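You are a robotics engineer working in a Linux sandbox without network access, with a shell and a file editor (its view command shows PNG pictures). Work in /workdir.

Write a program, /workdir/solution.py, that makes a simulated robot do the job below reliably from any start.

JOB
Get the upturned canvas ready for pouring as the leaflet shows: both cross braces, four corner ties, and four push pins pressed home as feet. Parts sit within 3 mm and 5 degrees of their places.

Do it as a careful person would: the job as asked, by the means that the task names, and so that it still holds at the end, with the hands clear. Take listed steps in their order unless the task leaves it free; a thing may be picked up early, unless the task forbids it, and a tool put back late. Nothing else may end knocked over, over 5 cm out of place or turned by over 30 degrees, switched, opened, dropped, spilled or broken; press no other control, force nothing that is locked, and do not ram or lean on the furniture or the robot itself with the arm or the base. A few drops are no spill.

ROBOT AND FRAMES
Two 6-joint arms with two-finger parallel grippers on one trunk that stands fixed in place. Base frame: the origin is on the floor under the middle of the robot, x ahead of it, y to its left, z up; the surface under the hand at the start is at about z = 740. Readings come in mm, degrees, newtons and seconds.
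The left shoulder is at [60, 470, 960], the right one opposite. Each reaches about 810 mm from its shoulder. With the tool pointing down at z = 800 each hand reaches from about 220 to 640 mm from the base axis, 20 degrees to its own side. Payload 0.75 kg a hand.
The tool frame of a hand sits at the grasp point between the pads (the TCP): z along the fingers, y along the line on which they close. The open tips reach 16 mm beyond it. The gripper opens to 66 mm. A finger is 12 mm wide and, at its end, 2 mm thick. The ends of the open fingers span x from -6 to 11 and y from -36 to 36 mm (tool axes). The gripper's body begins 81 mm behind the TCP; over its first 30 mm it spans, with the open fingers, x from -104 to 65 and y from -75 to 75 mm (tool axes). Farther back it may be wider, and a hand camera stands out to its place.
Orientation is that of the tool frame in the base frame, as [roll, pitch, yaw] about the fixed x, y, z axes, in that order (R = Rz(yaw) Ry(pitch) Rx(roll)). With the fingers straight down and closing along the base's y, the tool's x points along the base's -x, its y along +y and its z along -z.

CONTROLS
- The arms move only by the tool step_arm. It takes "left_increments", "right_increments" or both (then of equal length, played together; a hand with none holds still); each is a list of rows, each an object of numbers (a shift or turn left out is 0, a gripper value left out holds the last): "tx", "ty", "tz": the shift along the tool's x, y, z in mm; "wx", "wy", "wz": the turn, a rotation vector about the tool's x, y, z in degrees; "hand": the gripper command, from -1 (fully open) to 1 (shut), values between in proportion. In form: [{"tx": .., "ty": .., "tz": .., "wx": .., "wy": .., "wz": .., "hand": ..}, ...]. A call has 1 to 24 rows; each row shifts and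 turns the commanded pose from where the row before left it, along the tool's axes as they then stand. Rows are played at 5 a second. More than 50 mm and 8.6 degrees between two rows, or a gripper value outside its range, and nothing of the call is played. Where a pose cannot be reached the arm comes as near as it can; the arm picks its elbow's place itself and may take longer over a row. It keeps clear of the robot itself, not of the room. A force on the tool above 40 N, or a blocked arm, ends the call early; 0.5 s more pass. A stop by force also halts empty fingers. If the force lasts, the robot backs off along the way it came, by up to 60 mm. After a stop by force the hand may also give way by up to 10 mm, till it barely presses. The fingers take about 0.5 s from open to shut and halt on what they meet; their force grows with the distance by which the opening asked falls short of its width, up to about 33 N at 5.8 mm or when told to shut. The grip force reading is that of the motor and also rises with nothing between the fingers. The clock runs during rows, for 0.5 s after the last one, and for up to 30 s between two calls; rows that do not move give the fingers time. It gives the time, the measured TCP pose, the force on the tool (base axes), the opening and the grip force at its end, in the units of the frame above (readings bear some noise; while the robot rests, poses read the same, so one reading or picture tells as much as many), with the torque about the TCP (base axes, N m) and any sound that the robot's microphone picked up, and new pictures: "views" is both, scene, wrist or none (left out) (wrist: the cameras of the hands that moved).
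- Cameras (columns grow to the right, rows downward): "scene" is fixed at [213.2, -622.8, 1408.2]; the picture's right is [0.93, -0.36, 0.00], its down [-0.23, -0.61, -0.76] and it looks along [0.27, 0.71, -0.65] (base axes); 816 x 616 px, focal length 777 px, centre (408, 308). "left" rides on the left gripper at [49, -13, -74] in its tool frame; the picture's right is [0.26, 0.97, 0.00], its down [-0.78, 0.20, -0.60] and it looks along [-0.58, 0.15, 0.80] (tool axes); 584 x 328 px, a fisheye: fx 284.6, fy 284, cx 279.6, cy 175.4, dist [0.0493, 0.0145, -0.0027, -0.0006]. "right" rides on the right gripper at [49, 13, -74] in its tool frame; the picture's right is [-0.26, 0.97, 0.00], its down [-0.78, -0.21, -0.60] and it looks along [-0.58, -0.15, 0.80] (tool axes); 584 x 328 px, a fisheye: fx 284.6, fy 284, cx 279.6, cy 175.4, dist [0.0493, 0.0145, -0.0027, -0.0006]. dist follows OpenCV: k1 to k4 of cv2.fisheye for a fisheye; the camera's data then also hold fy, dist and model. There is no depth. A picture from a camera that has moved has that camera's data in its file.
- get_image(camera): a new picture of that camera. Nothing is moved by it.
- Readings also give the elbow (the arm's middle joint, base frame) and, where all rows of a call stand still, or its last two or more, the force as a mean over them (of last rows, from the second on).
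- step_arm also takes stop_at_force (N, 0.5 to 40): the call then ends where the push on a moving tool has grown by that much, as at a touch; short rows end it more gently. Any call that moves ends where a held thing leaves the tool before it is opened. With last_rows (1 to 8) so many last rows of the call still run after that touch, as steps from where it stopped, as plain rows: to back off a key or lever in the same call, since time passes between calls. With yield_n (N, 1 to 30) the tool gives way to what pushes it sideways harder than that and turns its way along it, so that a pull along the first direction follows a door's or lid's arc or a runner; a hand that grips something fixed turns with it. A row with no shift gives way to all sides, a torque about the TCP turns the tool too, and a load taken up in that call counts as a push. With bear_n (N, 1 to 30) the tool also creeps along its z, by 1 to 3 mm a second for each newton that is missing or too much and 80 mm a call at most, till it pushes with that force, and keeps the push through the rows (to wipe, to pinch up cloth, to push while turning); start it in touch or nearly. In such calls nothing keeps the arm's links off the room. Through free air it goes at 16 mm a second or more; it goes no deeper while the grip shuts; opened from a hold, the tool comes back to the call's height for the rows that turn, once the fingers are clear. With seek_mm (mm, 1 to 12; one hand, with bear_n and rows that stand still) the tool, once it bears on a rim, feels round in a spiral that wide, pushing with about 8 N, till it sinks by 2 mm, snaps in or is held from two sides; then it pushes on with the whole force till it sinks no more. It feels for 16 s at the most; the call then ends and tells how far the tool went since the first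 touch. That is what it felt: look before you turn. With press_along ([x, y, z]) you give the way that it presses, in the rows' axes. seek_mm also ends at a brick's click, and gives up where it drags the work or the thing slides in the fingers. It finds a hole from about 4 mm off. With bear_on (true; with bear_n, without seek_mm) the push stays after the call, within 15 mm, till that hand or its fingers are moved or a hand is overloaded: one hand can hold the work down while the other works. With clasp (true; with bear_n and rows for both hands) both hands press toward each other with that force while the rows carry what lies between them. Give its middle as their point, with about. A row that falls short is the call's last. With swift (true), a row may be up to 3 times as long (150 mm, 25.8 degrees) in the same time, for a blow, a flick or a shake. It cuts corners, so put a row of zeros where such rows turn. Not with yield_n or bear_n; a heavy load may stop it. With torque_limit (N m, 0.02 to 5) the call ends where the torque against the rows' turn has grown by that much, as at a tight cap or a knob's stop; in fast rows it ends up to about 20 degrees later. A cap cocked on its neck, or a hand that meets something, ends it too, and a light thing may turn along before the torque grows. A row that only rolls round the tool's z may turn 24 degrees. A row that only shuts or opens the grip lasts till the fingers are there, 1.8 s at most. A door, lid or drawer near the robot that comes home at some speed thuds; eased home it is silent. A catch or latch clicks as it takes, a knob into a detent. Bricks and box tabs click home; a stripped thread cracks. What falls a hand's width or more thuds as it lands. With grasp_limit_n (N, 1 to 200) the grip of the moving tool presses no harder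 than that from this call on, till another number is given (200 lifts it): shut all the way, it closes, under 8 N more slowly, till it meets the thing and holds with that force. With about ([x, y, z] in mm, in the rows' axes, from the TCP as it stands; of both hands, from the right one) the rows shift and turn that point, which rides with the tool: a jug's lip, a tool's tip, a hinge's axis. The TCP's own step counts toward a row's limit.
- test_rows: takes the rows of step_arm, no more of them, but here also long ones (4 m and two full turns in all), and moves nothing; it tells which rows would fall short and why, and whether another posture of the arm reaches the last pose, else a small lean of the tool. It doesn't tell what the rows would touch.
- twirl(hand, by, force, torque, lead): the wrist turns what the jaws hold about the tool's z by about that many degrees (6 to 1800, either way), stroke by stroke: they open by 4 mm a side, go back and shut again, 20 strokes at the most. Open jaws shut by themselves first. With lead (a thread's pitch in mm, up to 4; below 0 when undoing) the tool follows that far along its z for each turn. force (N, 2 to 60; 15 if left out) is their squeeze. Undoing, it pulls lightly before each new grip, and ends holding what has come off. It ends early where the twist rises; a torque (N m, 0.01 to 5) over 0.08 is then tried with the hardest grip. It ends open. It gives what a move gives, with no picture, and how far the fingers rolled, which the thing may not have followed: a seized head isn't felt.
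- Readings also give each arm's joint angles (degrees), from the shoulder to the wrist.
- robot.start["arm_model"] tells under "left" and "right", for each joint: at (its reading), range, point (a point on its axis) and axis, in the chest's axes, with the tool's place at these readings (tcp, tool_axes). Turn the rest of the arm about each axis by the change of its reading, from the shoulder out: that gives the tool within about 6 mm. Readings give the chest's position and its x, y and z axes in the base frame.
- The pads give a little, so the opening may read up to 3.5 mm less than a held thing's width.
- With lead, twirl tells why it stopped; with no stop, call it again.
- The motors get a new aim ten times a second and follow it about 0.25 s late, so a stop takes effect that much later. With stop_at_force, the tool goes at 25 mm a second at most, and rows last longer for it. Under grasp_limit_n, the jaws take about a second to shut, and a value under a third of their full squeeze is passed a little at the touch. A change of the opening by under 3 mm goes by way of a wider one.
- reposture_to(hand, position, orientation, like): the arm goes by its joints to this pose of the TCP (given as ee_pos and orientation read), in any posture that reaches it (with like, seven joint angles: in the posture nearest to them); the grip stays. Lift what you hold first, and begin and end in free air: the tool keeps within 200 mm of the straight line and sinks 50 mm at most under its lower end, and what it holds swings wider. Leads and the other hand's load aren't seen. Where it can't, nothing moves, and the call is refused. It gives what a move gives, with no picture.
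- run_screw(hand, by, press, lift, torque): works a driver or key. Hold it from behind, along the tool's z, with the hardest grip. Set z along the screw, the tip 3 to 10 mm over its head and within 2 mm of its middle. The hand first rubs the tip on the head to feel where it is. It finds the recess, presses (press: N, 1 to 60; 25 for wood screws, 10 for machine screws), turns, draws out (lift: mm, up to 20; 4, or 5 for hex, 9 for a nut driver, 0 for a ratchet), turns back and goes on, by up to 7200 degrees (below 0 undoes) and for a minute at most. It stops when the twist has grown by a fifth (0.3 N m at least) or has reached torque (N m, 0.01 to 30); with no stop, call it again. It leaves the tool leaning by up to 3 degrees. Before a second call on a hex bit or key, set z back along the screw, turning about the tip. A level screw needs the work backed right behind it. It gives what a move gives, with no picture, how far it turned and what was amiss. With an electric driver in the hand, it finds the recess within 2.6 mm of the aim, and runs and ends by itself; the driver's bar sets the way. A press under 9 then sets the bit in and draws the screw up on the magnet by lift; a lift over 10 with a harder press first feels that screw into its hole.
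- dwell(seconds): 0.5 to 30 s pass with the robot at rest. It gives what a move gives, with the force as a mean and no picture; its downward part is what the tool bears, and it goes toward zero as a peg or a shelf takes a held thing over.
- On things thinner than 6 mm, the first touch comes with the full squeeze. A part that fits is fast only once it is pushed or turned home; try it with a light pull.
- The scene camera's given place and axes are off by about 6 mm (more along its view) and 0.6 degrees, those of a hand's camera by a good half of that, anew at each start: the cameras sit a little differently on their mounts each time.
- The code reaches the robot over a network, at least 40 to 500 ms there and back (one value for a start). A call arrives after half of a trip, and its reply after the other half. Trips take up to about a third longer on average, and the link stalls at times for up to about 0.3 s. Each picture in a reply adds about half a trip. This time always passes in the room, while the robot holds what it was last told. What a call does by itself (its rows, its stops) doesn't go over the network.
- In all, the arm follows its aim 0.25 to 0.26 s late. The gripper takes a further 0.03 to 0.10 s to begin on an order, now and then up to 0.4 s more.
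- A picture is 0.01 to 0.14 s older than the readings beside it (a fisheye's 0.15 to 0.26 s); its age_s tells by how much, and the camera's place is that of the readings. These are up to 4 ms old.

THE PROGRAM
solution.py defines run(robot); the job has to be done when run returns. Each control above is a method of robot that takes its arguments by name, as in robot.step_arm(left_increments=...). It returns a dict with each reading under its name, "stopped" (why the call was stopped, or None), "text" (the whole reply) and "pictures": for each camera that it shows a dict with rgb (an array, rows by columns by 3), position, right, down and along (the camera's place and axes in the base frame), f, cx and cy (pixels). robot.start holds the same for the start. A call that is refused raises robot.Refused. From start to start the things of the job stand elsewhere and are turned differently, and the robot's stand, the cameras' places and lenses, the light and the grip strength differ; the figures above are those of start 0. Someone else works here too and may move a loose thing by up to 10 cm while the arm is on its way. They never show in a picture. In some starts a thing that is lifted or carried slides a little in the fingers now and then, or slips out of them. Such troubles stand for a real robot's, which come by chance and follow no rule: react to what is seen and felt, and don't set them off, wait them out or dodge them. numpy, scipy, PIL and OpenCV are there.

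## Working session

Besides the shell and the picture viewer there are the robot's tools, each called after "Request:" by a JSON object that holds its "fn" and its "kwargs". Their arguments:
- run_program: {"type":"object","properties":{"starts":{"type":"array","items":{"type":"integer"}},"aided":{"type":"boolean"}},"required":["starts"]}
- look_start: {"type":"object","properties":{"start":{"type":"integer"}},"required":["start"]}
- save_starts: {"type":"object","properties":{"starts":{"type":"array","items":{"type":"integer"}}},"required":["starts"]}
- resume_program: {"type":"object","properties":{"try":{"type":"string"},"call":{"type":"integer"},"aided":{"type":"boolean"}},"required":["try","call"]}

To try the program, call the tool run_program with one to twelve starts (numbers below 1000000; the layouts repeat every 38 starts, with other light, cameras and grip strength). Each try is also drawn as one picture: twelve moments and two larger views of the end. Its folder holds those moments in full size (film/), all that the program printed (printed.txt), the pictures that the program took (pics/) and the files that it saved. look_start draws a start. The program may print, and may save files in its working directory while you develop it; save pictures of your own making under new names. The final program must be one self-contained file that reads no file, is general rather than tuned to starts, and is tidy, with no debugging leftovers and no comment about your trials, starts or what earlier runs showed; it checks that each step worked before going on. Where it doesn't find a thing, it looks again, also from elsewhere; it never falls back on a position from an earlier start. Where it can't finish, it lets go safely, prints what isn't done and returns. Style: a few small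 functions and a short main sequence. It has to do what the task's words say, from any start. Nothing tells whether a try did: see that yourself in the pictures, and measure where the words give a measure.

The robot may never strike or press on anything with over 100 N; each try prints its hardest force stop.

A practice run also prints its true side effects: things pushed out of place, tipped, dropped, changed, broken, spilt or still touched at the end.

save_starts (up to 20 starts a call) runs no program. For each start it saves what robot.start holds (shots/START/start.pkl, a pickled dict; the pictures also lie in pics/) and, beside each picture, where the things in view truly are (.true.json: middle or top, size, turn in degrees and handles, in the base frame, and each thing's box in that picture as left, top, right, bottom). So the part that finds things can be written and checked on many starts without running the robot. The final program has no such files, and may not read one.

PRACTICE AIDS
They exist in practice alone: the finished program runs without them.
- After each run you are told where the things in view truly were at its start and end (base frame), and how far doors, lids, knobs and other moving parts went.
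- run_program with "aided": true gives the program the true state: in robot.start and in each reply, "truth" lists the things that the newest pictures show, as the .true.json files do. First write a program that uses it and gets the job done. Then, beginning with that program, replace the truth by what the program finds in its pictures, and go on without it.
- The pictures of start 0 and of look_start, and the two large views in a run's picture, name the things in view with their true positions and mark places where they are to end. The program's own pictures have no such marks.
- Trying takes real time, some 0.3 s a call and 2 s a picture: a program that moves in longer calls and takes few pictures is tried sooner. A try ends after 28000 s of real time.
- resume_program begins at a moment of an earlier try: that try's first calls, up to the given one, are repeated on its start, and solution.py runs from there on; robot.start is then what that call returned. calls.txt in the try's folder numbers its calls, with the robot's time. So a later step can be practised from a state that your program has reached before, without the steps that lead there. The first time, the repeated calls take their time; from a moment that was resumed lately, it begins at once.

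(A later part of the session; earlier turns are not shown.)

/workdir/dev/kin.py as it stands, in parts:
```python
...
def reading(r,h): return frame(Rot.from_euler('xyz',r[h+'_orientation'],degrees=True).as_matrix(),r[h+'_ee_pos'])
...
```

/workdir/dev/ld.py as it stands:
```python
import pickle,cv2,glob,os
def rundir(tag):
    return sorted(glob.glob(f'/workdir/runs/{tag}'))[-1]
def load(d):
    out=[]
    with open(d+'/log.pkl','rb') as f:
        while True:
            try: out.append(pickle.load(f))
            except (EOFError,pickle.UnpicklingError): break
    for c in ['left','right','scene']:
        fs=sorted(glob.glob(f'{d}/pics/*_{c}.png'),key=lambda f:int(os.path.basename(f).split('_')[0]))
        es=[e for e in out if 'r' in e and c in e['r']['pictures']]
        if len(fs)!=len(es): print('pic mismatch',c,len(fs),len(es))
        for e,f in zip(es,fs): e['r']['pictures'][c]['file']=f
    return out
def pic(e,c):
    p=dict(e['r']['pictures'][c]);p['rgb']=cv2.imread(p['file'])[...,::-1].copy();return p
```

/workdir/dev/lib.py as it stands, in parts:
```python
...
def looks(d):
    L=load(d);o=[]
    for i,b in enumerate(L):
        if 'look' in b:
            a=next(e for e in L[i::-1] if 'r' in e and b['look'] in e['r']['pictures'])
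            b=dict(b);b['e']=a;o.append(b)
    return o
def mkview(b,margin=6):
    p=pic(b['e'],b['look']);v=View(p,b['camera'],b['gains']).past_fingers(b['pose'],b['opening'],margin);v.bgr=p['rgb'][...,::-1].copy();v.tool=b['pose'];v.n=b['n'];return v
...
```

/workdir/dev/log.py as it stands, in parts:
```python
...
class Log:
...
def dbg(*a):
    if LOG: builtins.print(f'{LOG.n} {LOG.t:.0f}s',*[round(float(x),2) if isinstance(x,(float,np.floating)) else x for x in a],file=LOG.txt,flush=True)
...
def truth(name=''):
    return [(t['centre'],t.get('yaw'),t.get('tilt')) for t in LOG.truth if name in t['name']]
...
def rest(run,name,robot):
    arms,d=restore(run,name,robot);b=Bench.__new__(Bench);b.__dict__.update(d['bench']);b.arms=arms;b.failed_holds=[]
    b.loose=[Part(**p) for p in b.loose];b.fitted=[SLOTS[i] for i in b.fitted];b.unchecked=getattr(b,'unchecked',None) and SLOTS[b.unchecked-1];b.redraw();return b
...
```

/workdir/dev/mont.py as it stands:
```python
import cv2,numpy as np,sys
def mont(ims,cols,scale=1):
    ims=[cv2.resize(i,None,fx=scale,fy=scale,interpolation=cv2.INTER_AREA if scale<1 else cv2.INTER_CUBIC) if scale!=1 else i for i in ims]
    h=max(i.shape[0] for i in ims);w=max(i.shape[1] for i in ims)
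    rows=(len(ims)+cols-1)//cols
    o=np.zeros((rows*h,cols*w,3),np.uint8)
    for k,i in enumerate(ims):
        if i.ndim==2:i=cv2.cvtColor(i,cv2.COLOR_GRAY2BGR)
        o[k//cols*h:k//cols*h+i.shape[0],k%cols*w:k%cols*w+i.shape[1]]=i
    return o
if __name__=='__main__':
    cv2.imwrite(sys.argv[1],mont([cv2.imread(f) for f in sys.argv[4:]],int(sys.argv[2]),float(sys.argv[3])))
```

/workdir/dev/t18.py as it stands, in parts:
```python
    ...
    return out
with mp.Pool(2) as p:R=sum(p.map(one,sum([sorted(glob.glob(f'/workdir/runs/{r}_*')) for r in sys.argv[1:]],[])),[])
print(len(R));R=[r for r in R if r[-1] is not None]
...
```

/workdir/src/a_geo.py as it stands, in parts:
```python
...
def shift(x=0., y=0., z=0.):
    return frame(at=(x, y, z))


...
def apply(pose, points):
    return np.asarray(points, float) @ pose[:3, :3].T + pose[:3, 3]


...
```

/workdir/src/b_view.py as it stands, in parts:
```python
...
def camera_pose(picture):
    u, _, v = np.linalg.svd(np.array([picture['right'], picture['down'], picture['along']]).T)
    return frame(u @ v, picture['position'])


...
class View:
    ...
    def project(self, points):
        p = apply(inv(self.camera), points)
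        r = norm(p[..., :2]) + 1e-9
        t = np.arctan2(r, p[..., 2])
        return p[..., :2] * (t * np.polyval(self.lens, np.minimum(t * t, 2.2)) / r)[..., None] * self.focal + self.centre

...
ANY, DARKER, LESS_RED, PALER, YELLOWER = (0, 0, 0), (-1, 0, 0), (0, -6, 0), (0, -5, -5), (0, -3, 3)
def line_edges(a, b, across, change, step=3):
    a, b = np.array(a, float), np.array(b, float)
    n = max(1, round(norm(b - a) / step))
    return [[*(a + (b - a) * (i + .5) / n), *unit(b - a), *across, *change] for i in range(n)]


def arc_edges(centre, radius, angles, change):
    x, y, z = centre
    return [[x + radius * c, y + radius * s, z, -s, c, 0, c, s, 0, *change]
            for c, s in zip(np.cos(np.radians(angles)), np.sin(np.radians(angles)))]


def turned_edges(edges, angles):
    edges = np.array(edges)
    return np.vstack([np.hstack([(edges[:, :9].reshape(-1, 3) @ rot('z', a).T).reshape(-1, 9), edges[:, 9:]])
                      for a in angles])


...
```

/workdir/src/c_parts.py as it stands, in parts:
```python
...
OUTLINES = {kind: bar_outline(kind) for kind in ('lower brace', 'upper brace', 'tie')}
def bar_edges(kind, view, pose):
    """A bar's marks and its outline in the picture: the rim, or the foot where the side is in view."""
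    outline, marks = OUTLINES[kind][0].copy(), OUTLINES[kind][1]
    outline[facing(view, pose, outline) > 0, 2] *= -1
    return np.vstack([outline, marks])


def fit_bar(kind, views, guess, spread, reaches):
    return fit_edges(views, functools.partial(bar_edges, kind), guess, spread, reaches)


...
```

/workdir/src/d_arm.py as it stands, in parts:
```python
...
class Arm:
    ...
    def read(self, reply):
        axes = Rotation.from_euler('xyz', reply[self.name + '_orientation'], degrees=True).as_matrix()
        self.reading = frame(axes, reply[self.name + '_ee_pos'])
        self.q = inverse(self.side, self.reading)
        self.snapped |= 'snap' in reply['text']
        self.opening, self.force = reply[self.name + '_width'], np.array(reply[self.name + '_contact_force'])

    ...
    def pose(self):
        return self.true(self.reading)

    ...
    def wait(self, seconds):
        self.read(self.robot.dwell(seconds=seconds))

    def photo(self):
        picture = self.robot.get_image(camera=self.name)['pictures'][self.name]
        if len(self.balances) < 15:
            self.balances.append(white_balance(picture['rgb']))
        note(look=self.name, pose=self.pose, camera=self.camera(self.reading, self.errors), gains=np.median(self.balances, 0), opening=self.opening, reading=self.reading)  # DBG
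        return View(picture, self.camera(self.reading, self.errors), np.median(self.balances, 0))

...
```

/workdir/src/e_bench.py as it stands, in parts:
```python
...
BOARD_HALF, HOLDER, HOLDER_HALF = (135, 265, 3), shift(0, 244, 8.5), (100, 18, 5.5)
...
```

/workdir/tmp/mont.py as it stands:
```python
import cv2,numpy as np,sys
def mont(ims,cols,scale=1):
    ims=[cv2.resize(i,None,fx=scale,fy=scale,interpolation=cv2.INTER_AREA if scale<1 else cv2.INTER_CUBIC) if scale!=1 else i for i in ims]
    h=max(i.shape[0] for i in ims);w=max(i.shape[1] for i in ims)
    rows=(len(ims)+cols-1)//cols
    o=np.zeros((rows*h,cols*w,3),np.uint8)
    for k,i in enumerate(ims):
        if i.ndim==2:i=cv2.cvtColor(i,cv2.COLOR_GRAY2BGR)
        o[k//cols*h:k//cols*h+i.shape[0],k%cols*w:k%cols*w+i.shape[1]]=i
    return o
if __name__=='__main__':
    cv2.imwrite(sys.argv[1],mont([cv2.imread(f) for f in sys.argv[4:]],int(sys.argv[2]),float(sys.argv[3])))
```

View /workdir/tmp/a.jpg

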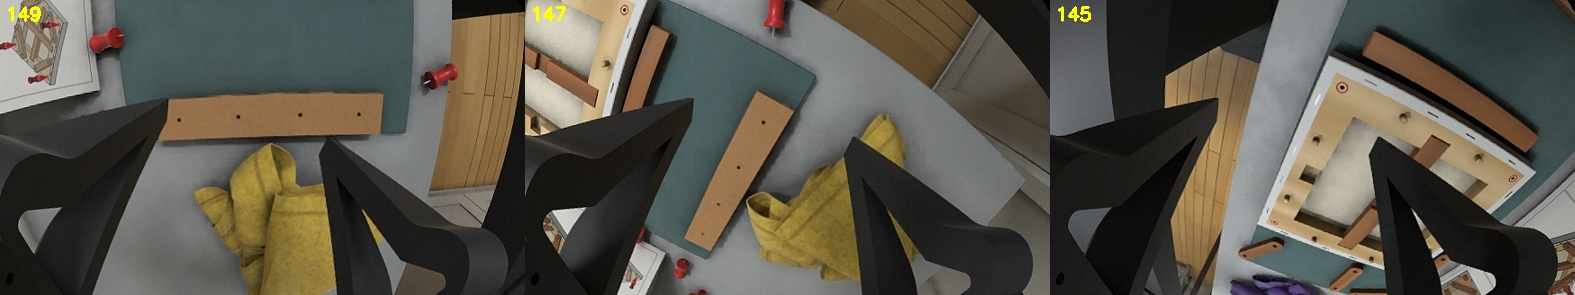

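```bash
cd /workdir/dev && cat > fp.py <<'E'
"""fp.py RUN calls cols scale: pictures of a final build by call number"""
import sys,glob,json,cv2,numpy as np
from mont import mont
d='/workdir/runs/'+sys.argv[1]
calls=[int(l.split()[0]) for l in open(d+'/calls.txt') if 'get_image' in l]
fs=sorted([f for f in glob.glob(d+'/pics/*.png') if '/000_' not in f],key=lambda f:int(f.split('/')[-1].split('_')[0]))
m=dict(zip(calls,fs));print(len(calls),len(fs));ims=[]
for c in map(int,sys.argv[2].split(',')):
    im=cv2.imread(m[c]);cv2.putText(im,str(c),(5,20),0,.7,(0,255,255),2);ims.append(im);j=json.load(open(m[c][:-3]+'json'));print(c,m[c][-14:],j['position'],j['along'])
cv2.imwrite('/workdir/tmp/a.jpg',mont(ims,int(sys.argv[3]),float(sys.argv[4])))
E
python3 fp.py 050_start126 326,328,331,369,372,375 3 1.1
```

```text
144 144
326 s/367_left.png [362.7, 269.4, 871.3] [-0.04, -0.7752, -0.6304]
328 s/369_left.png [305.4, 193.1, 888.5] [0.2854, 0.034, -0.9578]
331 s/372_left.png [306.3, 191.7, 879.6] [0.2914, 0.0368, -0.9558]
369 s/412_left.png [305.6, 188.5, 878.3] [0.2745, 0.0326, -0.961]
372 s/415_left.png [499.6, 82.1, 914.1] [-0.1664, -0.2303, -0.9588]
375 s/418_left.png [445.2, 188.4, 816.6] [0.1733, -0.9281, -0.3295]
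```

View /workdir/tmp/a.jpg

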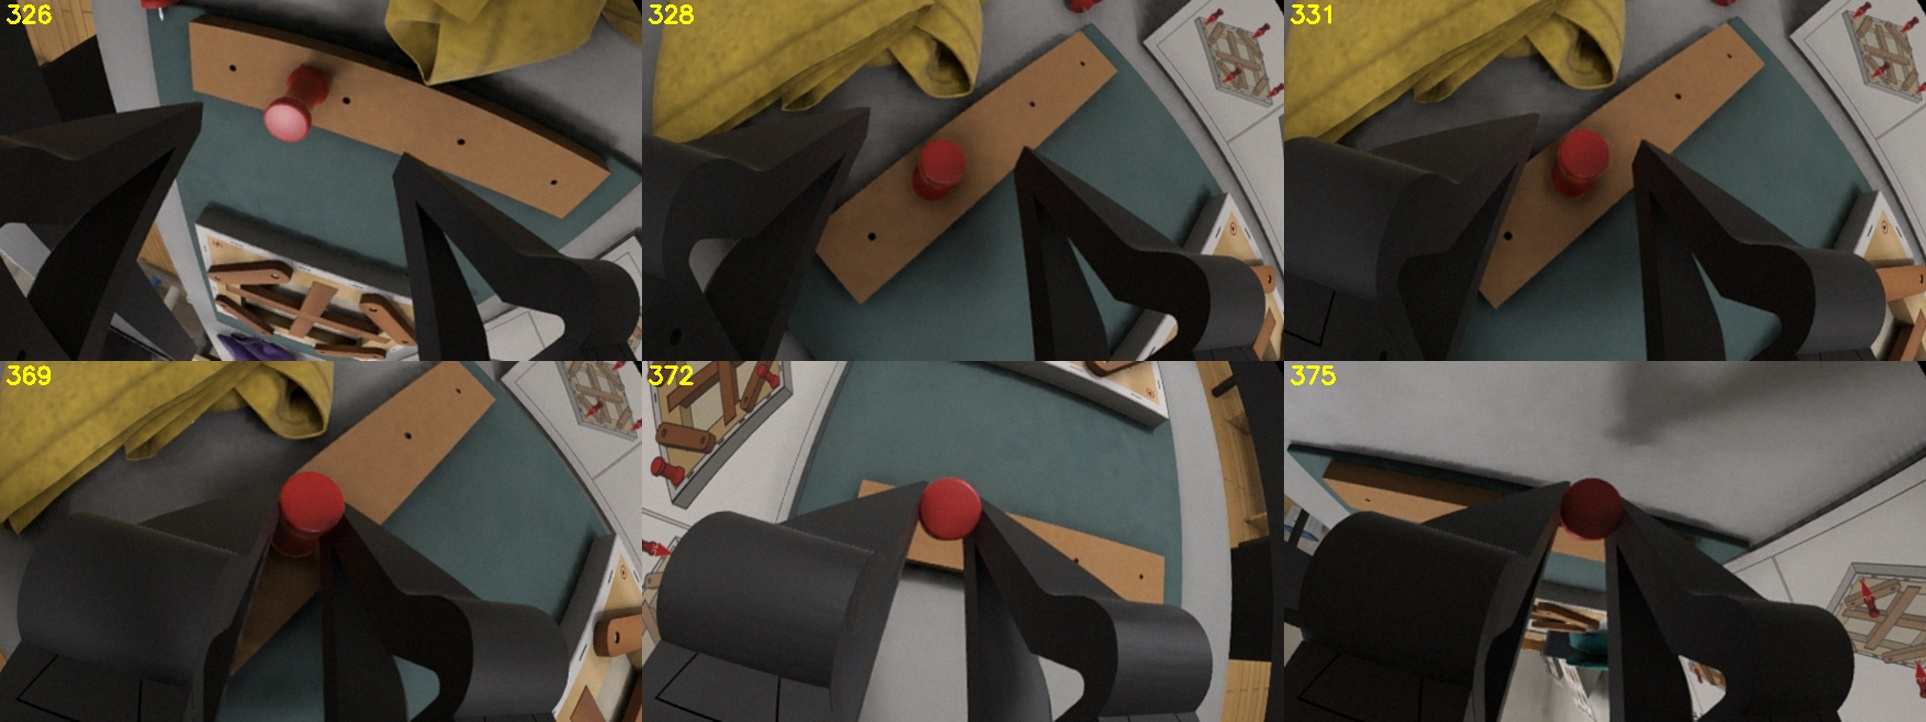

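```bash
cd /workdir; for f in runs/04[27]_*/dbg.txt; do python3 - $f <<'E'
import sys,re
L=[l for l in open(sys.argv[1])];seq=[];out=[]
for l in L:
    if ' draw ' in l:
        n=[float(x) for x in re.findall(r'-?\d+\.?\d*',l)];seq.append((n[1],-n[4],n[8]))
    elif seq: out.append(seq);seq=[]
for s in out:
    s2=s[-9:]
    print(sys.argv[1][5:17],len(s),' '.join(f'{t-s[0][0]:.0f}s:{h:.1f}/{f:.1f}' for t,h,f in s2))
E
done
```

```text
042_start102 20 11s:4.4/-3.7 12s:4.8/-3.3 13s:5.4/-4.1 14s:9.2/-2.9 14s:12.1/-2.6 15s:12.4/-2.6 16s:12.0/-2.5 17s:13.1/-3.5 18s:16.0/-2.3
042_start107 12 4s:0.0/-3.3 4s:0.1/-4.8 6s:1.1/-5.6 37s:3.1/-6.4 38s:4.2/-5.4 38s:4.5/-6.3 70s:8.3/-7.7 100s:9.6/-6.5 132s:15.8/-1.0
042_start108 11 2s:0.2/0.5 4s:0.4/-4.4 5s:1.5/-5.4 6s:1.4/-5.6 7s:0.9/-6.4 39s:5.9/-6.5 72s:9.2/-7.1 103s:9.9/-7.6 134s:15.1/-1.6
042_start109 22 17s:11.4/-3.3 18s:10.8/-2.7 19s:9.7/-2.6 21s:10.6/-2.2 22s:10.7/-2.3 23s:11.7/-3.0 24s:13.0/-2.2 26s:13.6/-2.1 27s:14.6/-2.7
042_start112 5 0s:-0.0/3.6 1s:0.1/1.2 2s:0.5/-1.0 3s:1.3/-5.0 35s:10.9/-0.1
042_start112 10 1s:0.2/-1.3 3s:0.4/-2.4 4s:0.5/-3.3 5s:0.9/-6.3 6s:1.6/-4.9 38s:6.9/-7.2 70s:8.8/-7.5 101s:10.0/-6.1 132s:17.5/-0.8
042_start113 15 6s:2.1/-2.6 7s:2.4/-2.5 8s:2.9/-4.5 9s:3.6/-4.2 10s:4.3/-4.4 11s:5.6/-5.7 12s:13.3/-1.9 12s:13.3/-1.9 13s:14.9/-1.8
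047_start117 10 1s:-0.0/1.0 2s:0.6/-0.3 4s:1.2/-1.6 5s:0.7/-2.4 6s:2.3/-2.3 7s:4.8/-2.3 8s:7.6/-3.4 9s:13.7/-2.6 10s:14.4/-2.4
047_start117 9 0s:-0.0/2.5 2s:0.0/1.6 3s:0.7/-0.9 4s:0.6/-0.5 5s:1.5/-1.6 6s:1.6/-2.8 8s:2.6/-3.1 9s:11.2/-2.7 10s:14.3/-2.2
047_start118 18 8s:1.1/-3.3 9s:1.9/-2.7 9s:2.5/-2.9 10s:2.8/-4.7 11s:4.3/-4.0 12s:7.4/-2.3 13s:11.0/-2.3 14s:13.4/-2.2 15s:14.4/-2.4
047_start118 17 7s:1.3/-0.1 8s:1.1/-3.9 9s:1.2/-3.1 9s:2.9/-2.7 10s:4.6/-3.8 11s:6.8/-2.7 12s:9.3/-2.5 13s:12.9/-2.8 14s:14.9/-1.8
047_start125 24 43s:4.2/5.7 44s:4.3/2.4 45s:4.3/0.7 46s:4.3/-0.5 47s:4.5/-3.3 78s:6.0/-5.7 110s:7.7/-6.8 141s:9.8/-6.7 173s:16.4/-1.7
```

```bash
cd /workdir && sed -n 26,217p src/b_view.py
```

```text
            gains /= np.median(grey / grey.mean(1, keepdims=True), 0)
    return gains


def sample(image, uv):
    uv = np.atleast_2d(uv).astype('f4')
    values = cv2.remap(image, uv if uv.ndim == 3 else uv[None], None, cv2.INTER_LINEAR)
    return values if uv.ndim == 3 else values[0]


class View:
    """A picture of a hand camera, with the camera's pose and a mask of the pixels that nothing known hides."""

    def __init__(self, picture, camera, gains):
        self.camera = camera
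        self.focal, self.centre = np.array([picture['f'], picture['fy']]), np.array([picture['cx'], picture['cy']])
        self.lens = np.r_[np.asarray(picture['dist'])[::-1], 1]
        r, g, b = cv2.split(cv2.GaussianBlur((picture['rgb'] * gains).astype('f4'), (0, 0), .7))
        self.colour = np.dstack([r + g + b + 30, r - g, g - b])
        self.light = self.colour[..., 0]
        self.red, self.yellow = (r - g) / self.light, (g - b) / self.light
        self.clear = np.ones(r.shape, 'f4')

    def project(self, points):
        p = apply(inv(self.camera), points)
        r = norm(p[..., :2]) + 1e-9
        t = np.arctan2(r, p[..., 2])
        return p[..., :2] * (t * np.polyval(self.lens, np.minimum(t * t, 2.2)) / r)[..., None] * self.focal + self.centre

    def sees(self, points):
        return sample(self.clear, self.project(points)) > .99

    def plan(self, image, pose, half, step):
        """The image as it lies on the x-y plane of a pose."""
        return sample((image * self.clear).astype('f4'), self.project(apply(pose, lattice(half, step))))

    def without(self, solids, margin=3, where=True):
        """This view with convex solids, each given by its corners, masked out."""
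        hidden = np.zeros(self.clear.shape, 'u1')
        for corners in solids:
            if apply(inv(self.camera), corners)[:, 2].max() < 0:
                continue
            a, b = np.triu_indices(len(corners), 1)
            outline = self.project(np.linspace(corners[a], corners[b], 5).reshape(-1, 3))
            cv2.fillConvexPoly(hidden, cv2.convexHull(outline.round().astype('i4')), 1)
        view = copy.copy(self)
        view.clear = self.clear * (1 - cv2.dilate(hidden, disc(margin)) * where)
        return view

    def past_fingers(self, tool, opening, margin=6):
        grey = ((np.hypot(self.red, self.yellow) < .045 + 6 / self.light) & (self.light < 400)).astype('u1')
        grey = cv2.morphologyEx(cv2.morphologyEx(grey, cv2.MORPH_CLOSE, disc(1)), cv2.MORPH_OPEN, disc(1))
        fingers = apply(tool, finger_corners(opening))
        return self.without([finger[i:i + 2].reshape(-1, 3) for finger in fingers for i in range(len(FINGER) - 1)],
                            margin, cv2.dilate(grey, disc(2)))


def lattice(half, step):
    """Points of the x-y plane round the origin, by row (y) and column (x)."""
    x, y = np.meshgrid(*[np.arange(-h, h + .01, step) for h in half])
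    return np.dstack([x, y, 0 * x])


def disc(radius):
    return cv2.getStructuringElement(cv2.MORPH_ELLIPSE, (2 * int(radius) + 1,) * 2)


# ---------------------------------------------------------------- fitting edges to a picture
# A row of edges holds a point, the edge's direction, the way across it, and how light, red and yellow change that way.

ANY, DARKER, LESS_RED, PALER, YELLOWER = (0, 0, 0), (-1, 0, 0), (0, -6, 0), (0, -5, -5), (0, -3, 3)


def line_edges(a, b, across, change, step=3):
    a, b = np.array(a, float), np.array(b, float)
    n = max(1, round(norm(b - a) / step))
    return [[*(a + (b - a) * (i + .5) / n), *unit(b - a), *across, *change] for i in range(n)]


def arc_edges(centre, radius, angles, change):
    x, y, z = centre
    return [[x + radius * c, y + radius * s, z, -s, c, 0, c, s, 0, *change]
            for c, s in zip(np.cos(np.radians(angles)), np.sin(np.radians(angles)))]


def turned_edges(edges, angles):
    edges = np.array(edges)
    return np.vstack([np.hstack([(edges[:, :9].reshape(-1, 3) @ rot('z', a).T).reshape(-1, 9), edges[:, 9:]])
                      for a in angles])


def find_edges(view, pose, edges, reach):
    """Search across each edge. Gives the pixels found, the normals, the distances (nan: none) and which are in view."""
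    points = edges[:, :3]
    uv, ahead, beside = (view.project(apply(pose, points + .1 * d)) for d in (0, edges[:, 3:6], edges[:, 6:9]))
    along = unit(ahead - uv)
    normal = along[:, ::-1] * [1, -1]
    normal *= np.sign(((beside - uv) * normal).sum(1))[:, None]
    steps = np.arange(-reach - 1.5, reach + 1.6, .5)
    track = uv[:, None] + normal[:, None] * steps[:, None]
    colour = sum(sample(view.colour, track + k * along[:, None]) for k in (-1.5, 0, 1.5))
    clear = sample(view.clear, track) > .99
    change = (colour[:, 4:] - colour[:, :-4]) / (colour[..., 0].max(1)[:, None, None] + 1)
    score = np.where(edges[:, 9:].any(1)[:, None], (change * edges[:, None, 9:]).sum(2), norm(change * [1, 4, 4]))
    score *= clear[:, 4:] & clear[:, :-4]
    steps = steps[2:-2]
    peaks = (score[:, 1:-1] >= np.maximum(score[:, :-2], score[:, 2:])) & (np.minimum(score[:, :-2], score[:, 2:]) > 0)
    best = np.argmax((score * np.exp(-.5 * (steps / reach) ** 2))[:, 1:-1] * peaks, 1) + 1
    before, peak, after = (score[np.arange(len(best)), best + k] for k in (-1, 0, 1))
    offset = steps[best] + .25 * (before - after) / np.minimum(before - 2 * peak + after, -1e-6)
    seen = clear[:, len(steps) // 2 + 2]
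    offset[~(seen & (peak > .07) & peaks.any(1))] = np.nan
    return uv + normal * offset[:, None], normal, offset, seen


@dataclass
class Fit:
    pose: np.ndarray
    information: np.ndarray
    matched: int
    seen: int

    @property
    def share(self):
        return self.matched / max(self.seen, 20)


def fit_edges(views, edges_at, guess, spread, reaches=(8, 5, 3, 2, 2)):
    """The pose near a guess, which is off by about spread along and about its own axes, that fits the pictures."""
    pose, prior = guess, np.diag(1 / np.square(spread))
    for reach in reaches:
        searches = [(view, edges[:, :3], *find_edges(view, pose, edges, reach))
                    for view in views for edges in [edges_at(view, pose)]]
        for width in np.maximum(.5, reach / np.array([3, 4.5, 6])):
            misses = np.hstack([((view.project([apply(pose @ nudge, points) for nudge in NUDGES]) - found) * normal).sum(2)
                                for view, points, found, normal, _, _ in searches])
            misses = misses[:, np.isfinite(misses[0])]
            slopes = (misses[1:] - misses[0]) * 1e3
            weighted = slopes / (width + misses[0] ** 2 / width) ** 2
            information = weighted @ slopes.T
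            pull = weighted @ misses[0] + prior @ untwist(inv(guess) @ pose)
            pose = pose @ twist(-np.linalg.solve(information + prior, pull))
    offsets, seen = np.hstack([find_edges(view, pose, edges_at(view, pose), 2)[2:] for view in views])
    return Fit(pose, information, int((abs(offsets) < 1.2).sum()), int(seen.sum()))


NUDGES = [twist(d) for d in np.vstack([np.zeros(6), np.eye(6) * 1e-3])]

# ---------------------------------------------------------------- the canvas

TABLE, BOARD, FRAME_TOP = 740., 746., 764.  # heights
CANVAS_HALF, WOOD_OUTER, WOOD_INNER, NOTCH_END, NOTCH_HALF = 110.3, 101., 73.9, 89.85, 10.2
HOLE, PEG = 92., 40.  # pilot holes lie at (HOLE, HOLE) and pegs at (HOLE, PEG), mirrored all round
QUARTERS = (0, 90, 180, 270)
CANVAS_MARKS = turned_edges(line_edges((WOOD_OUTER, -99, 0), (WOOD_OUTER, 99, 0), (1, 0, 0), PALER, 2)
                            + arc_edges((HOLE, HOLE, 0), 4.6, range(0, 360, 24), (1, -3, 0)), QUARTERS)
CANVAS_RIMS = turned_edges(line_edges((CANVAS_HALF, -106, 0), (CANVAS_HALF, 106, 0), (1, 0, 0), DARKER, 5)
                           + line_edges((NOTCH_END, -8, 0), (NOTCH_END, 8, 0), (-1, 0, 0), ANY)
                           + [edge for s in (-1, 1) for edge in
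                              line_edges((WOOD_INNER, 13 * s, 0), (WOOD_INNER, 71 * s, 0), (-1, 0, 0), ANY)
                              + line_edges((76, NOTCH_HALF * s, 0), (88, NOTCH_HALF * s, 0), (0, -s, 0), ANY)], QUARTERS)


def facing(view, pose, rims):
    """How squarely the wall under each rim faces the camera; below zero it is hidden."""
    return (unit(apply(inv(pose), view.camera[:3, 3]) - rims[:, :3]) * rims[:, 6:9]).sum(1)


def canvas_edges(view, pose):
    """The marks on the frame, and those rims that can't be taken for the foot of their wall."""
    wall = facing(view, pose, CANVAS_RIMS)
    return np.vstack([CANVAS_MARKS, CANVAS_RIMS[(wall < .01) | (wall > .35) & ~CANVAS_RIMS[:, 9:].any(1)]])


def fit_canvas(view, guess, spread, reaches=(8, 5, 3, 2, 2)):
    return fit_edges([view], canvas_edges, guess, spread, reaches)


def spot_canvas(view, near, span, yaws):
    """A rough pose: where the ring of pale wood lies, within span of a pose."""
    out = abs(lattice((120, 120), 4)).max(2)
    ring = ((out > WOOD_INNER) & (out < WOOD_OUTER)).astype('f4')
    wood = np.exp(-((view.red - .06) / .05) ** 2 - ((view.yellow - .11) / .05) ** 2) - .2
    found = []
    for yaw in yaws:
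        plane = near @ frame(rot('z', yaw))
        match = cv2.matchTemplate(view.plan(wood, plane, [120 + span] * 2, 4), ring - ring.mean(), cv2.TM_CCORR)
        _, score, _, (col, row) = cv2.minMaxLoc(match)
        found.append((score, plane @ shift(4 * col - span, 4 * row - span)))
    return max(found, key=lambda item: item[0])[1]
```

```bash
cd /workdir && sed -n 1,125p src/g_survey.py; grep -n "OUTLINES\|HOLDER" src/*.py | cut -c1-170
```

```text
# ---------------------------------------------------------------- finding the things on the table

# Arm, spot in the board's frame, lean and roll of the tool.
SURVEY_VIEWS = [(1, (150, -40), 20, 30), (1, (80, -210), 10, 70), (1, (-70, -210), 0, 30), (1, (-140, -60), 0, -60),
                (0, (-140, 60), 0, 60), (0, (-110, 240), 0, -20), (0, (20, 220), 10, -70), (0, (150, 290), 15, 60),
                (0, (150, 110), 20, -30), (0, (0, 60), 10, 0)]
FIGURE, FIGURE_HALF = shift(69, -127), (52, 52)  # the leaflet's brown view from above, from the middle of its foot


def board_green(view):
    return (view.red < -.03) & (view.red > -.13) & (abs(view.yellow) < .05)


def bar_brown(view):
    return (view.red > .1) & (view.red < .24) & (view.yellow > .04) & (view.yellow < view.red + .01)


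def pin_red(view):
    return view.red - 1.2 * abs(view.yellow) > .16


def cloth_dye(view):
    return (view.light > 120) & ((view.yellow > np.maximum(.15, 1.9 * view.red)) | (view.yellow < -.1) | (view.red < -.18))


def fuse(views, layer, points):
    """The mean of a layer over the views, at points in rows and columns. Near and steep views count most."""
    total, weights = 0, 1e-7
    for view in views:
        toward = view.camera[:3, 3] - points
        seen = sample(np.dstack([layer(view) * view.clear, view.clear]), view.project(points))
        weight = (toward[..., 2] / norm(toward)) ** 6 / norm(toward)
        total, weights = total + seen[..., 0] * weight, weights + seen[..., 1] * weight
    return (total / weights).astype('f4')


def bench_map(views, layer, height):
    return fuse(views, layer, apply(shift(z=height) @ GRID_CENTRE, lattice(GRID_HALF, GRID)))


def match_rectangle(image, half, yaws):
    """Score, cell and yaw of the best place for a filled rectangle with an empty border; 1 is a perfect match."""
    found = []
    for yaw in yaws:
        beyond = (abs(lattice([int(norm(half[:2]) / GRID + 4) * GRID] * 2, GRID) @ rot('z', yaw))[..., :2] - half[:2]).max(2)
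        inside, border = (beyond < 0) & (beyond > -14), (beyond > 2) & (beyond < 9)
        kernel = inside / inside.sum() - .8 * border / border.sum()
        _, score, _, cell = cv2.minMaxLoc(cv2.filter2D(image, -1, kernel, borderType=cv2.BORDER_CONSTANT))
        found.append((score, cell, yaw))
    return max(found)


def erase(image, box):
    rows, cols = cells(box_corners(*box))
    cv2.fillConvexPoly(image, cv2.convexHull(np.c_[cols, rows].astype('i4')), 0)


def find_fixtures(bench, views):
    """Place the board and the leaflet."""
    green = bench_map(views, board_green, BOARD) - .5
    erase(green, (bench.canvas, (CANVAS_HALF, CANVAS_HALF, 1)))
    score, cell, yaw = match_rectangle(green + .5, BOARD_HALF, np.arange(-10, 10.1, .5))
    dbg('board', score, cell_place(*cell), yaw)
    if score > .4:
        bench.board = flat(*cell_place(*cell), BOARD - BOARD_HALF[2], yaw)
    if bench.board is None:
        raise Trouble('the board cannot be found')
    strip, found = lattice((66, 260), GRID), []
    for ahead in range(130, 290, 3):
        foot = bench.board @ frame(rot('y', -LEAFLET_SLOPE), (ahead, 0, -BOARD_HALF[2]))
        brown = fuse(views[::2], lambda view: (view.red > .04) & (view.yellow > .04), apply(foot @ FIGURE, strip))
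        score, (col, row), _ = match_rectangle(brown, FIGURE_HALF, [0])
        found.append((score - .02 * abs(strip[row, col, 0]), foot @ shift(LEAFLET_HALF[0], strip[row, col, 1])))
    score, pose = max(found, key=lambda item: item[0])
    dbg('leaflet', score, apply(pose, (-LEAFLET_HALF[0], 0, 0)))
    if score > .4:
        bench.leaflet = pose
    if bench.leaflet is None:
        raise Trouble('the leaflet cannot be found')
    bench.redraw()


def map_cloth(views):
    """The height of the cloths: how far up from the table all views show their dye."""
    filled = [cv2.morphologyEx(bench_map(views, cloth_dye, TABLE + z), cv2.MORPH_OPEN, disc(3)) > .7 for z in range(6, 50, 10)]
    filled[0] = cv2.dilate(filled[0].astype('u1'), disc(2)) > 0
    return (TABLE + 10 * np.cumprod(filled, 0).sum(0)).astype('f4')


def best_views(views, point, count):
    def merit(view):
        toward = view.camera[:3, 3] - point
        return view.sees(point + lattice((15, 15), 15).reshape(-1, 3)).mean() ** 2 * toward[2] / norm(toward) ** 2

    return sorted(views, key=merit, reverse=True)[:count]


def lap_sign(views, pose):
    """How clearly the top of a brace is cut across near its middle."""
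    points = apply(pose @ shift(z=HALF_SIZE['upper brace'][2]), lattice((45, 6), 1))
    steps = []
    for view in best_views(views, pose[:3, 3], 4):
        light = np.log(sample(view.light, view.project(points)).mean(0) + 1)
        step = abs(light[3:] - light[:-3])
        steps.append(step[29:59].max() - np.percentile(np.r_[step[:26], step[62:]], 70))
    dbg('lap', np.array(steps))
    return np.median(steps)


def find_bars(bench, views):
    """The loose braces and ties. They are looked for on the board first, then on top of other things."""
    bars, known = [], bench.fitted_parts()
    for height in (BOARD + 7, FRAME_TOP, FRAME_TOP + 11):
        brown = bench_map(views, bar_brown, height) - .3
        for kind, count in (('upper brace', 2), ('tie', 4)):
            for _ in range(count - sum(HALF_SIZE[part.kind] == HALF_SIZE[kind] for part in known + bars)):
                for box in [(bench.board @ HOLDER, np.add(HOLDER_HALF, 2))] + [part.box(3) for part in known + bars]:
                    erase(brown, box)
                score, cell, yaw = match_rectangle(brown + .3, HALF_SIZE[kind], range(0, 180, 3))
                guess = flat(*cell_place(*cell), height - 2, yaw)
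                fit = fit_bar(kind, best_views(views, guess[:3, 3], 4), guess, (5, 5, 6, .5, 6, 4), (14, 10, 7, 5, 3, 2))
                dbg('bar', kind, score, fit.share, fit.pose[:3, 3], fit.pose[2, :2], yaw)
                if score < (.45 if kind == 'tie' else .62) or fit.share < .45:
                    break
                bars.append(Part(kind, fit.pose))
src/c_parts.py:22:OUTLINES = {kind: bar_outline(kind) for kind in ('lower brace', 'upper brace', 'tie')}
src/c_parts.py:27:    outline, marks = OUTLINES[kind][0].copy(), OUTLINES[kind][1]
src/e_bench.py:4:BOARD_HALF, HOLDER, HOLDER_HALF = (135, 265, 3), shift(0, 244, 8.5), (100, 18, 5.5)
src/e_bench.py:79:            boxes += [(self.board, BOARD_HALF), (self.board @ HOLDER, HOLDER_HALF)]
src/g_survey.py:117:                for box in [(bench.board @ HOLDER, np.add(HOLDER_HALF, 2))] + [part.box(3) for part in known + bars]:
src/h_plan.py:70:GRIPS = {kind: bar_grips(kind) for kind in OUTLINES}
src/i_act.py:25:    return fit.matched > 25 and fit.share > (.36 if kind in OUTLINES else .5)
```

```bash
cd /workdir/dev && cat > t20.py <<'E'
from lib import *
import re,os
HOLDER_RIM = turned_edges(line_edges((-98, 18, 5.5), (98, 18, 5.5), (0, 1, 0), LESS_RED, 2) + line_edges((100, -16, 5.5), (100, 16, 5.5), (1, 0, 0), LESS_RED, 2), (0, 180))
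HOLES=np.array([e for x in (-78,-26,26,78) for e in arc_edges((x,0,5.5),1.5,range(0,360,45),(1,0,0))])
OUTLINES['holder']=(HOLDER_RIM,HOLES[:int(sys.argv[1])])
ims=[]
for f in sorted(glob.glob('/workdir/runs/04[27]_*/dbg.txt')):
    run=f.split('/')[-2];L=open(f).read().split('\n');ns=[int(a.split()[0]) for a,b in zip(L,L[1:]) if ' draw ' in a and ' draw ' not in b]
    if not ns:continue
    lk=looks(run)
    cks=sorted((int(c.split('_')[-1][:-4]),c.split('ck_')[-1][:-4]) for c in glob.glob(f'/workdir/runs/{run}/ck_*'))
    for n in ns:
        b=rest(run,[c for k,c in cks if k<n][-1],None)
        after=next(i for i,l in enumerate(lk) if l['n']>=n);s=run+f' {n}'
        for l in lk[after-1:after+1]:
            v=mkview(l);fits=[fit_bar('holder',[v],shift(z=z)@b.board@HOLDER,(5,5,4,.5,.5,4),(20,14,10,7,5,3,2,2)) for z in (0,9,18)]
            s+=' | '+' '.join(f'{f.matched}/{f.seen}:{f.pose[2,3]-751.5:.1f}' for f in fits)
        f=max(fits,key=lambda f:f.matched)
        for u in v.project(apply(f.pose,bar_edges('holder',v,f.pose)[:,:3])):cv2.circle(v.bgr,tuple(u.round().astype(int).tolist()),1,(0,255,0),-1)
        ims.append(v.bgr);print(s)
cv2.imwrite('/workdir/tmp/a.jpg',mont(ims,4,.8))
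E
sed -i 's/^import re,os/import re,os,sys/' t20.py; python3 t20.py 0;python3 t20.py 99
```

```text
Traceback (most recent call last):
  File "/workdir/dev/t20.py", line 10, in <module>
    lk=looks(run)
  File "/workdir/dev/lib.py", line 6, in looks
    L=load(d);o=[]
  File "/workdir/dev/ld.py", line 6, in load
    with open(d+'/log.pkl','rb') as f:
         ~~~~^^^^^^^^^^^^^^^^^^^
FileNotFoundError: [Errno 2] No such file or directory: '042_start102/log.pkl'
Traceback (most recent call last):
  File "/workdir/dev/t20.py", line 10, in <module>
    lk=looks(run)
  File "/workdir/dev/lib.py", line 6, in looks
    L=load(d);o=[]
  File "/workdir/dev/ld.py", line 6, in load
    with open(d+'/log.pkl','rb') as f:
         ~~~~^^^^^^^^^^^^^^^^^^^
FileNotFoundError: [Errno 2] No such file or directory: '042_start102/log.pkl'
```

```bash
cd /workdir/dev && sed -i "s#lk=looks(run)#lk=looks('/workdir/runs/'+run)#" t20.py; python3 t20.py 0
```

```text
042_start102 408 | 124/124:0.7 124/124:0.7 124/124:0.7 | 89/107:0.8 89/107:0.9 89/108:0.9
042_start107 731 | 83/99:-1.7 65/145:10.3 10/142:18.4 | 91/100:-1.6 30/113:8.8 10/126:19.0
042_start108 362 | 53/62:0.3 46/62:9.6 44/60:17.7 | 4/12:-0.1 3/11:8.1 7/23:18.1
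042_start109 602 | 126/135:0.6 126/135:0.6 126/135:0.6 | 86/121:0.7 84/122:0.7 83/121:0.8
042_start112 332 | 121/136:-0.8 121/136:-0.8 122/136:-0.7 | 106/115:-0.8 106/115:-0.4 8/112:17.8
042_start112 395 | 43/56:0.0 38/54:9.3 36/59:18.6 | 15/21:0.2 14/19:8.7 12/18:17.2
042_start113 491 | 137/143:-0.3 137/143:-0.2 137/143:-0.2 | 94/104:-0.1 94/104:0.0 94/104:0.1
047_start117 458 | 0/0:0.0 0/0:9.0 0/0:18.0 | 0/0:0.0 0/0:9.0 0/0:18.0
047_start117 500 | 0/0:0.0 0/0:9.0 0/0:18.0 | 0/0:0.0 0/0:9.0 0/0:18.0
047_start118 581 | 188/189:-0.4 188/189:-0.3 188/189:-0.2 | 181/195:0.0 181/194:0.1 181/194:0.1
047_start118 626 | 69/78:-0.9 69/77:-0.6 45/58:16.9 | 8/26:0.6 10/33:9.1 10/36:17.3
047_start125 429 | 151/154:0.5 150/154:0.5 150/154:0.5 | 99/113:1.3 99/113:1.4 60/93:18.0
```

View /workdir/tmp/a.jpg

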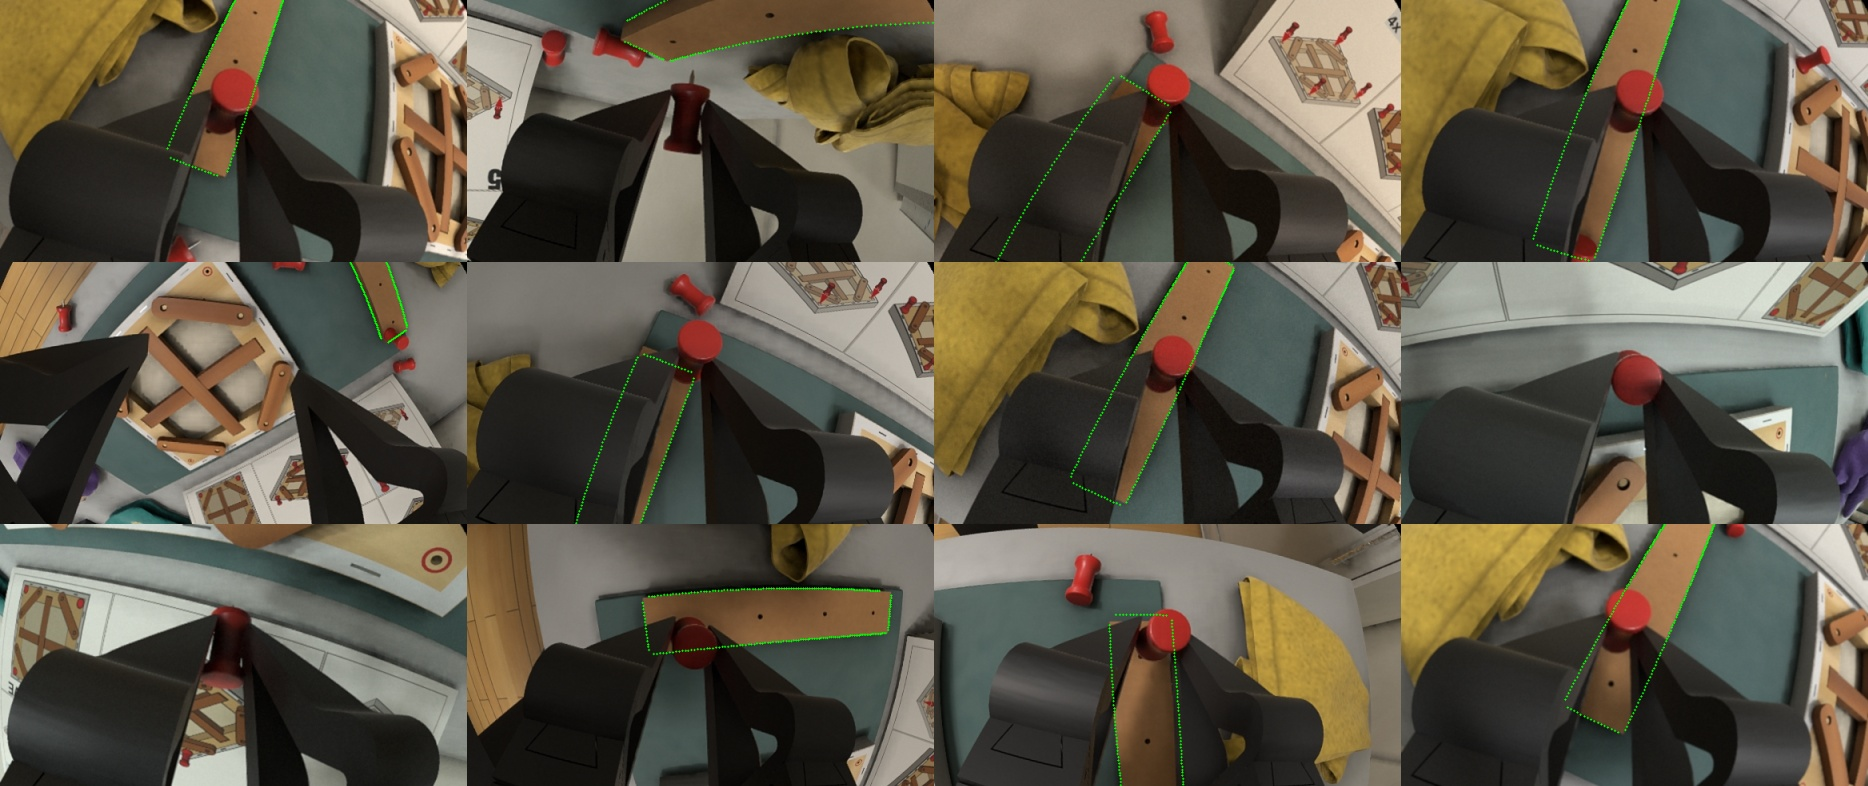

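```bash
cd /workdir && cat dev/log.py | head -70; cat build.sh
```

```text
import pickle, builtins
np.set_printoptions(precision=2,suppress=True,linewidth=200)
class Log:
    def __init__(s,robot):
        global LOG
        LOG=s;s.txt=open('dbg.txt','w')
        s.r=robot;s.start=robot.start;s.Refused=robot.Refused;s.f=open('log.pkl','wb');s.n=0;s.t=0;s.truth=[];s.put('start',{},robot.start)
    def put(s,name,kw,r):
        if r.get('truth'):s.truth=r['truth']
        s.t=r.get('time_s',s.t);r=dict(r);r['pictures']={c:{k:v for k,v in p.items() if k!='rgb'} for c,p in (r.get('pictures') or {}).items()}
        pickle.dump(dict(n=s.n,name=name,kw=kw,r=r),s.f);s.f.flush()
        x=[l for l in r['text'].split('\n') if l and not l.startswith(('left','right','chest','time','taken','stops so'))]
        if x:dbg('!!',x)
    def note(s,**kw):
        pickle.dump(dict(n=s.n,name='note',**kw),s.f);s.f.flush()
    def __getattr__(s,name):
        def f(**kw):
            r=getattr(s.r,name)(**kw);s.n+=1;s.put(name,kw,r);return r
        return f
LOG=None
def dbg(*a):
    if LOG: builtins.print(f'{LOG.n} {LOG.t:.0f}s',*[round(float(x),2) if isinstance(x,(float,np.floating)) else x for x in a],file=LOG.txt,flush=True)
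def note(**kw):
    if LOG: LOG.note(**kw)
def checkpoint(name,arms,**kw):
    pickle.dump(dict(n=LOG.n,arms=[{k:v for k,v in a.__dict__.items() if k!='robot'} for a in arms],**kw),open(f'ck_{name}.pkl','wb'))
def restore(run,name,robot):
    import glob
    d=pickle.load(open(sorted(glob.glob(f'/workdir/runs/{run}/ck_{name}.pkl'))[-1],'rb'));arms=[]
    for x in d['arms']:
        a=Arm.__new__(Arm);a.__dict__.update(x);a.robot=robot;arms.append(a)
    if LOG:LOG.n=d['n']
    return arms,d
def truth(name=''):
    return [(t['centre'],t.get('yaw'),t.get('tilt')) for t in LOG.truth if name in t['name']]
def ckpt(name,bench,**kw):
    d=dict(bench.__dict__);d.pop('arms');d.pop('heights');d['failed_holds']=[]
    d['loose']=[dict(p.__dict__) for p in bench.loose];d['fitted']=[SLOTS.index(s) for s in bench.fitted];d['unchecked']=bench.unchecked and SLOTS.index(bench.unchecked)+1
    checkpoint(name,bench.arms,bench=d,**kw)
def rest(run,name,robot):
    arms,d=restore(run,name,robot);b=Bench.__new__(Bench);b.__dict__.update(d['bench']);b.arms=arms;b.failed_holds=[]
    b.loose=[Part(**p) for p in b.loose];b.fitted=[SLOTS[i] for i in b.fitted];b.unchecked=getattr(b,'unchecked',None) and SLOTS[b.unchecked-1];b.redraw();return b
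def true_frame(canvas,T):
    c=[t for t in T if 'canvas' in t['name']]
    if not c:return None
    c=c[0];y=yaw_of(canvas);return flat(*c['centre'][:2],764,(c['yaw']-y+45)%90-45+y)
def near_truth(bench,part):
    C=true_frame(bench.canvas,LOG.truth);T=[t for t in LOG.truth if part.kind.split()[-1] in t['name']]
    if C is None or not T:return ''
    p=apply(C@inv(bench.canvas)@part.pose,(0,0,-3.5*(part.kind=='pin')));t=min(T,key=lambda t:norm(p-t['centre'])+99*('brace' in part.kind and (t['tilt']>90)!=('upper' in part.kind)))
    return f"TRUE {(t['centre']-p).round(1)} t{t['tilt']}"
#!/bin/sh
# usage: build.sh dev/eN.py   (experiment)
cd /workdir && cat src/[a-y]_*.py dev/log.py "$@" > solution.py && python3 -m py_compile solution.py && wc -l solution.py
```

```bash
cd /workdir && cat > dev/e38.py <<'E'
def run(robot):
    robot=Log(robot)
    for c in ('left','right'):robot.start['pictures'][c]=robot.get_image(camera=c)['pictures'][c]
    arm=Arm(robot,'left');arm.grip=1.
    dbg('start',arm.reading[:3,3],arm.force,arm.opening)
    for k in range(6):
        arm.wait(30);dbg('wait',arm.reading[:3,3],arm.force,arm.opening)
        robot.get_image(camera='left');dbg(truth('board'),truth('pin'))
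E
./build.sh dev/e38.py
```

```text
1846 solution.py
```

Request:
{"fn": "resume_program", "kwargs": {"try": "050_start126", "call": 366, "aided": true}}

```text
start 126: the program ran to its end; ended at 806 s after 14 calls; force stops 0; side effects: prep pin3 is still touched; picture: runs/051_start126/film.png
truly, at the start (base frame, mm): upturned canvas middle [385.0, -48.0, 759.0], turned -90.0 degrees; cross brace middle [385.0, 98.0, 751.0], turned 180.0 degrees; cross brace middle [385.0, 146.0, 751.0], turned 180.0 degrees; corner tie middle [273.0, -203.0, 750.0], turned -26.0 degrees; corner tie middle [359.0, -246.0, 750.0], turned -92.0 degrees; corner tie middle [411.0, -246.0, 750.0], turned -89.0 degrees; corner tie middle [463.0, -246.0, 750.0], turned -94.0 degrees; red push pin middle [263.0, 228.0, 749.0], turned -170.0 degrees; red push pin middle [527.0, 239.0, 749.0], turned -36.0 degrees; red push pin middle [347.0, 198.0, 767.0], turned 107.0 degrees; red push pin middle [557.0, 246.0, 749.0], turned 140.0 degrees; prep board middle [385.0, -48.0, 748.0], turned -90.0 degrees; yellow t-shirt middle [362.0, 330.0, 763.0], its own corners (two of the hem, then the upper outer ends) [[271.0, 339.0, 742.0], [320.0, 261.0, 755.0], [387.0, 229.0, 751.0], [360.0, 437.0, 741.0]], the middle of its top edge [453.0, 266.0, 754.0], 24% lying open; leaflet middle [646.0, -33.0, 873.0], turned -92.0 degrees; purple t-shirt middle [349.0, -447.0, 761.0], its own corners (two of the hem, then the upper outer ends) [[306.0, -455.0, 745.0], [292.0, -428.0, 742.0], [335.0, -492.0, 741.0], [292.0, -374.0, 741.0]], the middle of its top edge [388.0, -458.0, 746.0], 27% lying open
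truly, at the end (base frame, mm): upturned canvas middle [383.0, -61.0, 759.0], turned -89.0 degrees; cross brace middle [383.0, -61.0, 760.0], turned 91.0 degrees; cross brace middle [383.0, -61.0, 760.0], turned 1.0 degrees; corner tie middle [318.0, -129.0, 769.0], turned -44.0 degrees; corner tie middle [448.0, 5.0, 769.0], turned 136.0 degrees; corner tie middle [449.0, -126.0, 769.0], turned -134.0 degrees; corner tie middle [316.0, 3.0, 769.0], turned 46.0 degrees; red push pin middle [263.0, 228.0, 749.0], turned -170.0 degrees; red push pin middle [527.0, 239.0, 749.0], turned -36.0 degrees; red push pin middle [337.0, 181.0, 792.0], turned 108.0 degrees; red push pin middle [557.0, 246.0, 749.0], turned 140.0 degrees; yellow t-shirt middle [362.0, 330.0, 763.0], its own corners (two of the hem, then the upper outer ends) [[271.0, 339.0, 742.0], [320.0, 261.0, 755.0], [387.0, 229.0, 751.0], [360.0, 437.0, 741.0]], the middle of its top edge [453.0, 266.0, 754.0], 24% lying open; purple t-shirt middle [349.0, -447.0, 761.0], its own corners (two of the hem, then the upper outer ends) [[306.0, -455.0, 745.0], [292.0, -428.0, 742.0], [335.0, -492.0, 741.0], [292.0, -374.0, 741.0]], the middle of its top edge [388.0, -458.0, 746.0], 27% lying open; prep board middle [382.0, -61.0, 748.0], turned -89.0 degrees; teal paint jar middle [300.0, -650.0, 772.0], turned -100.0 degrees; pink paint jar middle [375.0, -715.0, 772.0], turned -87.0 degrees
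```

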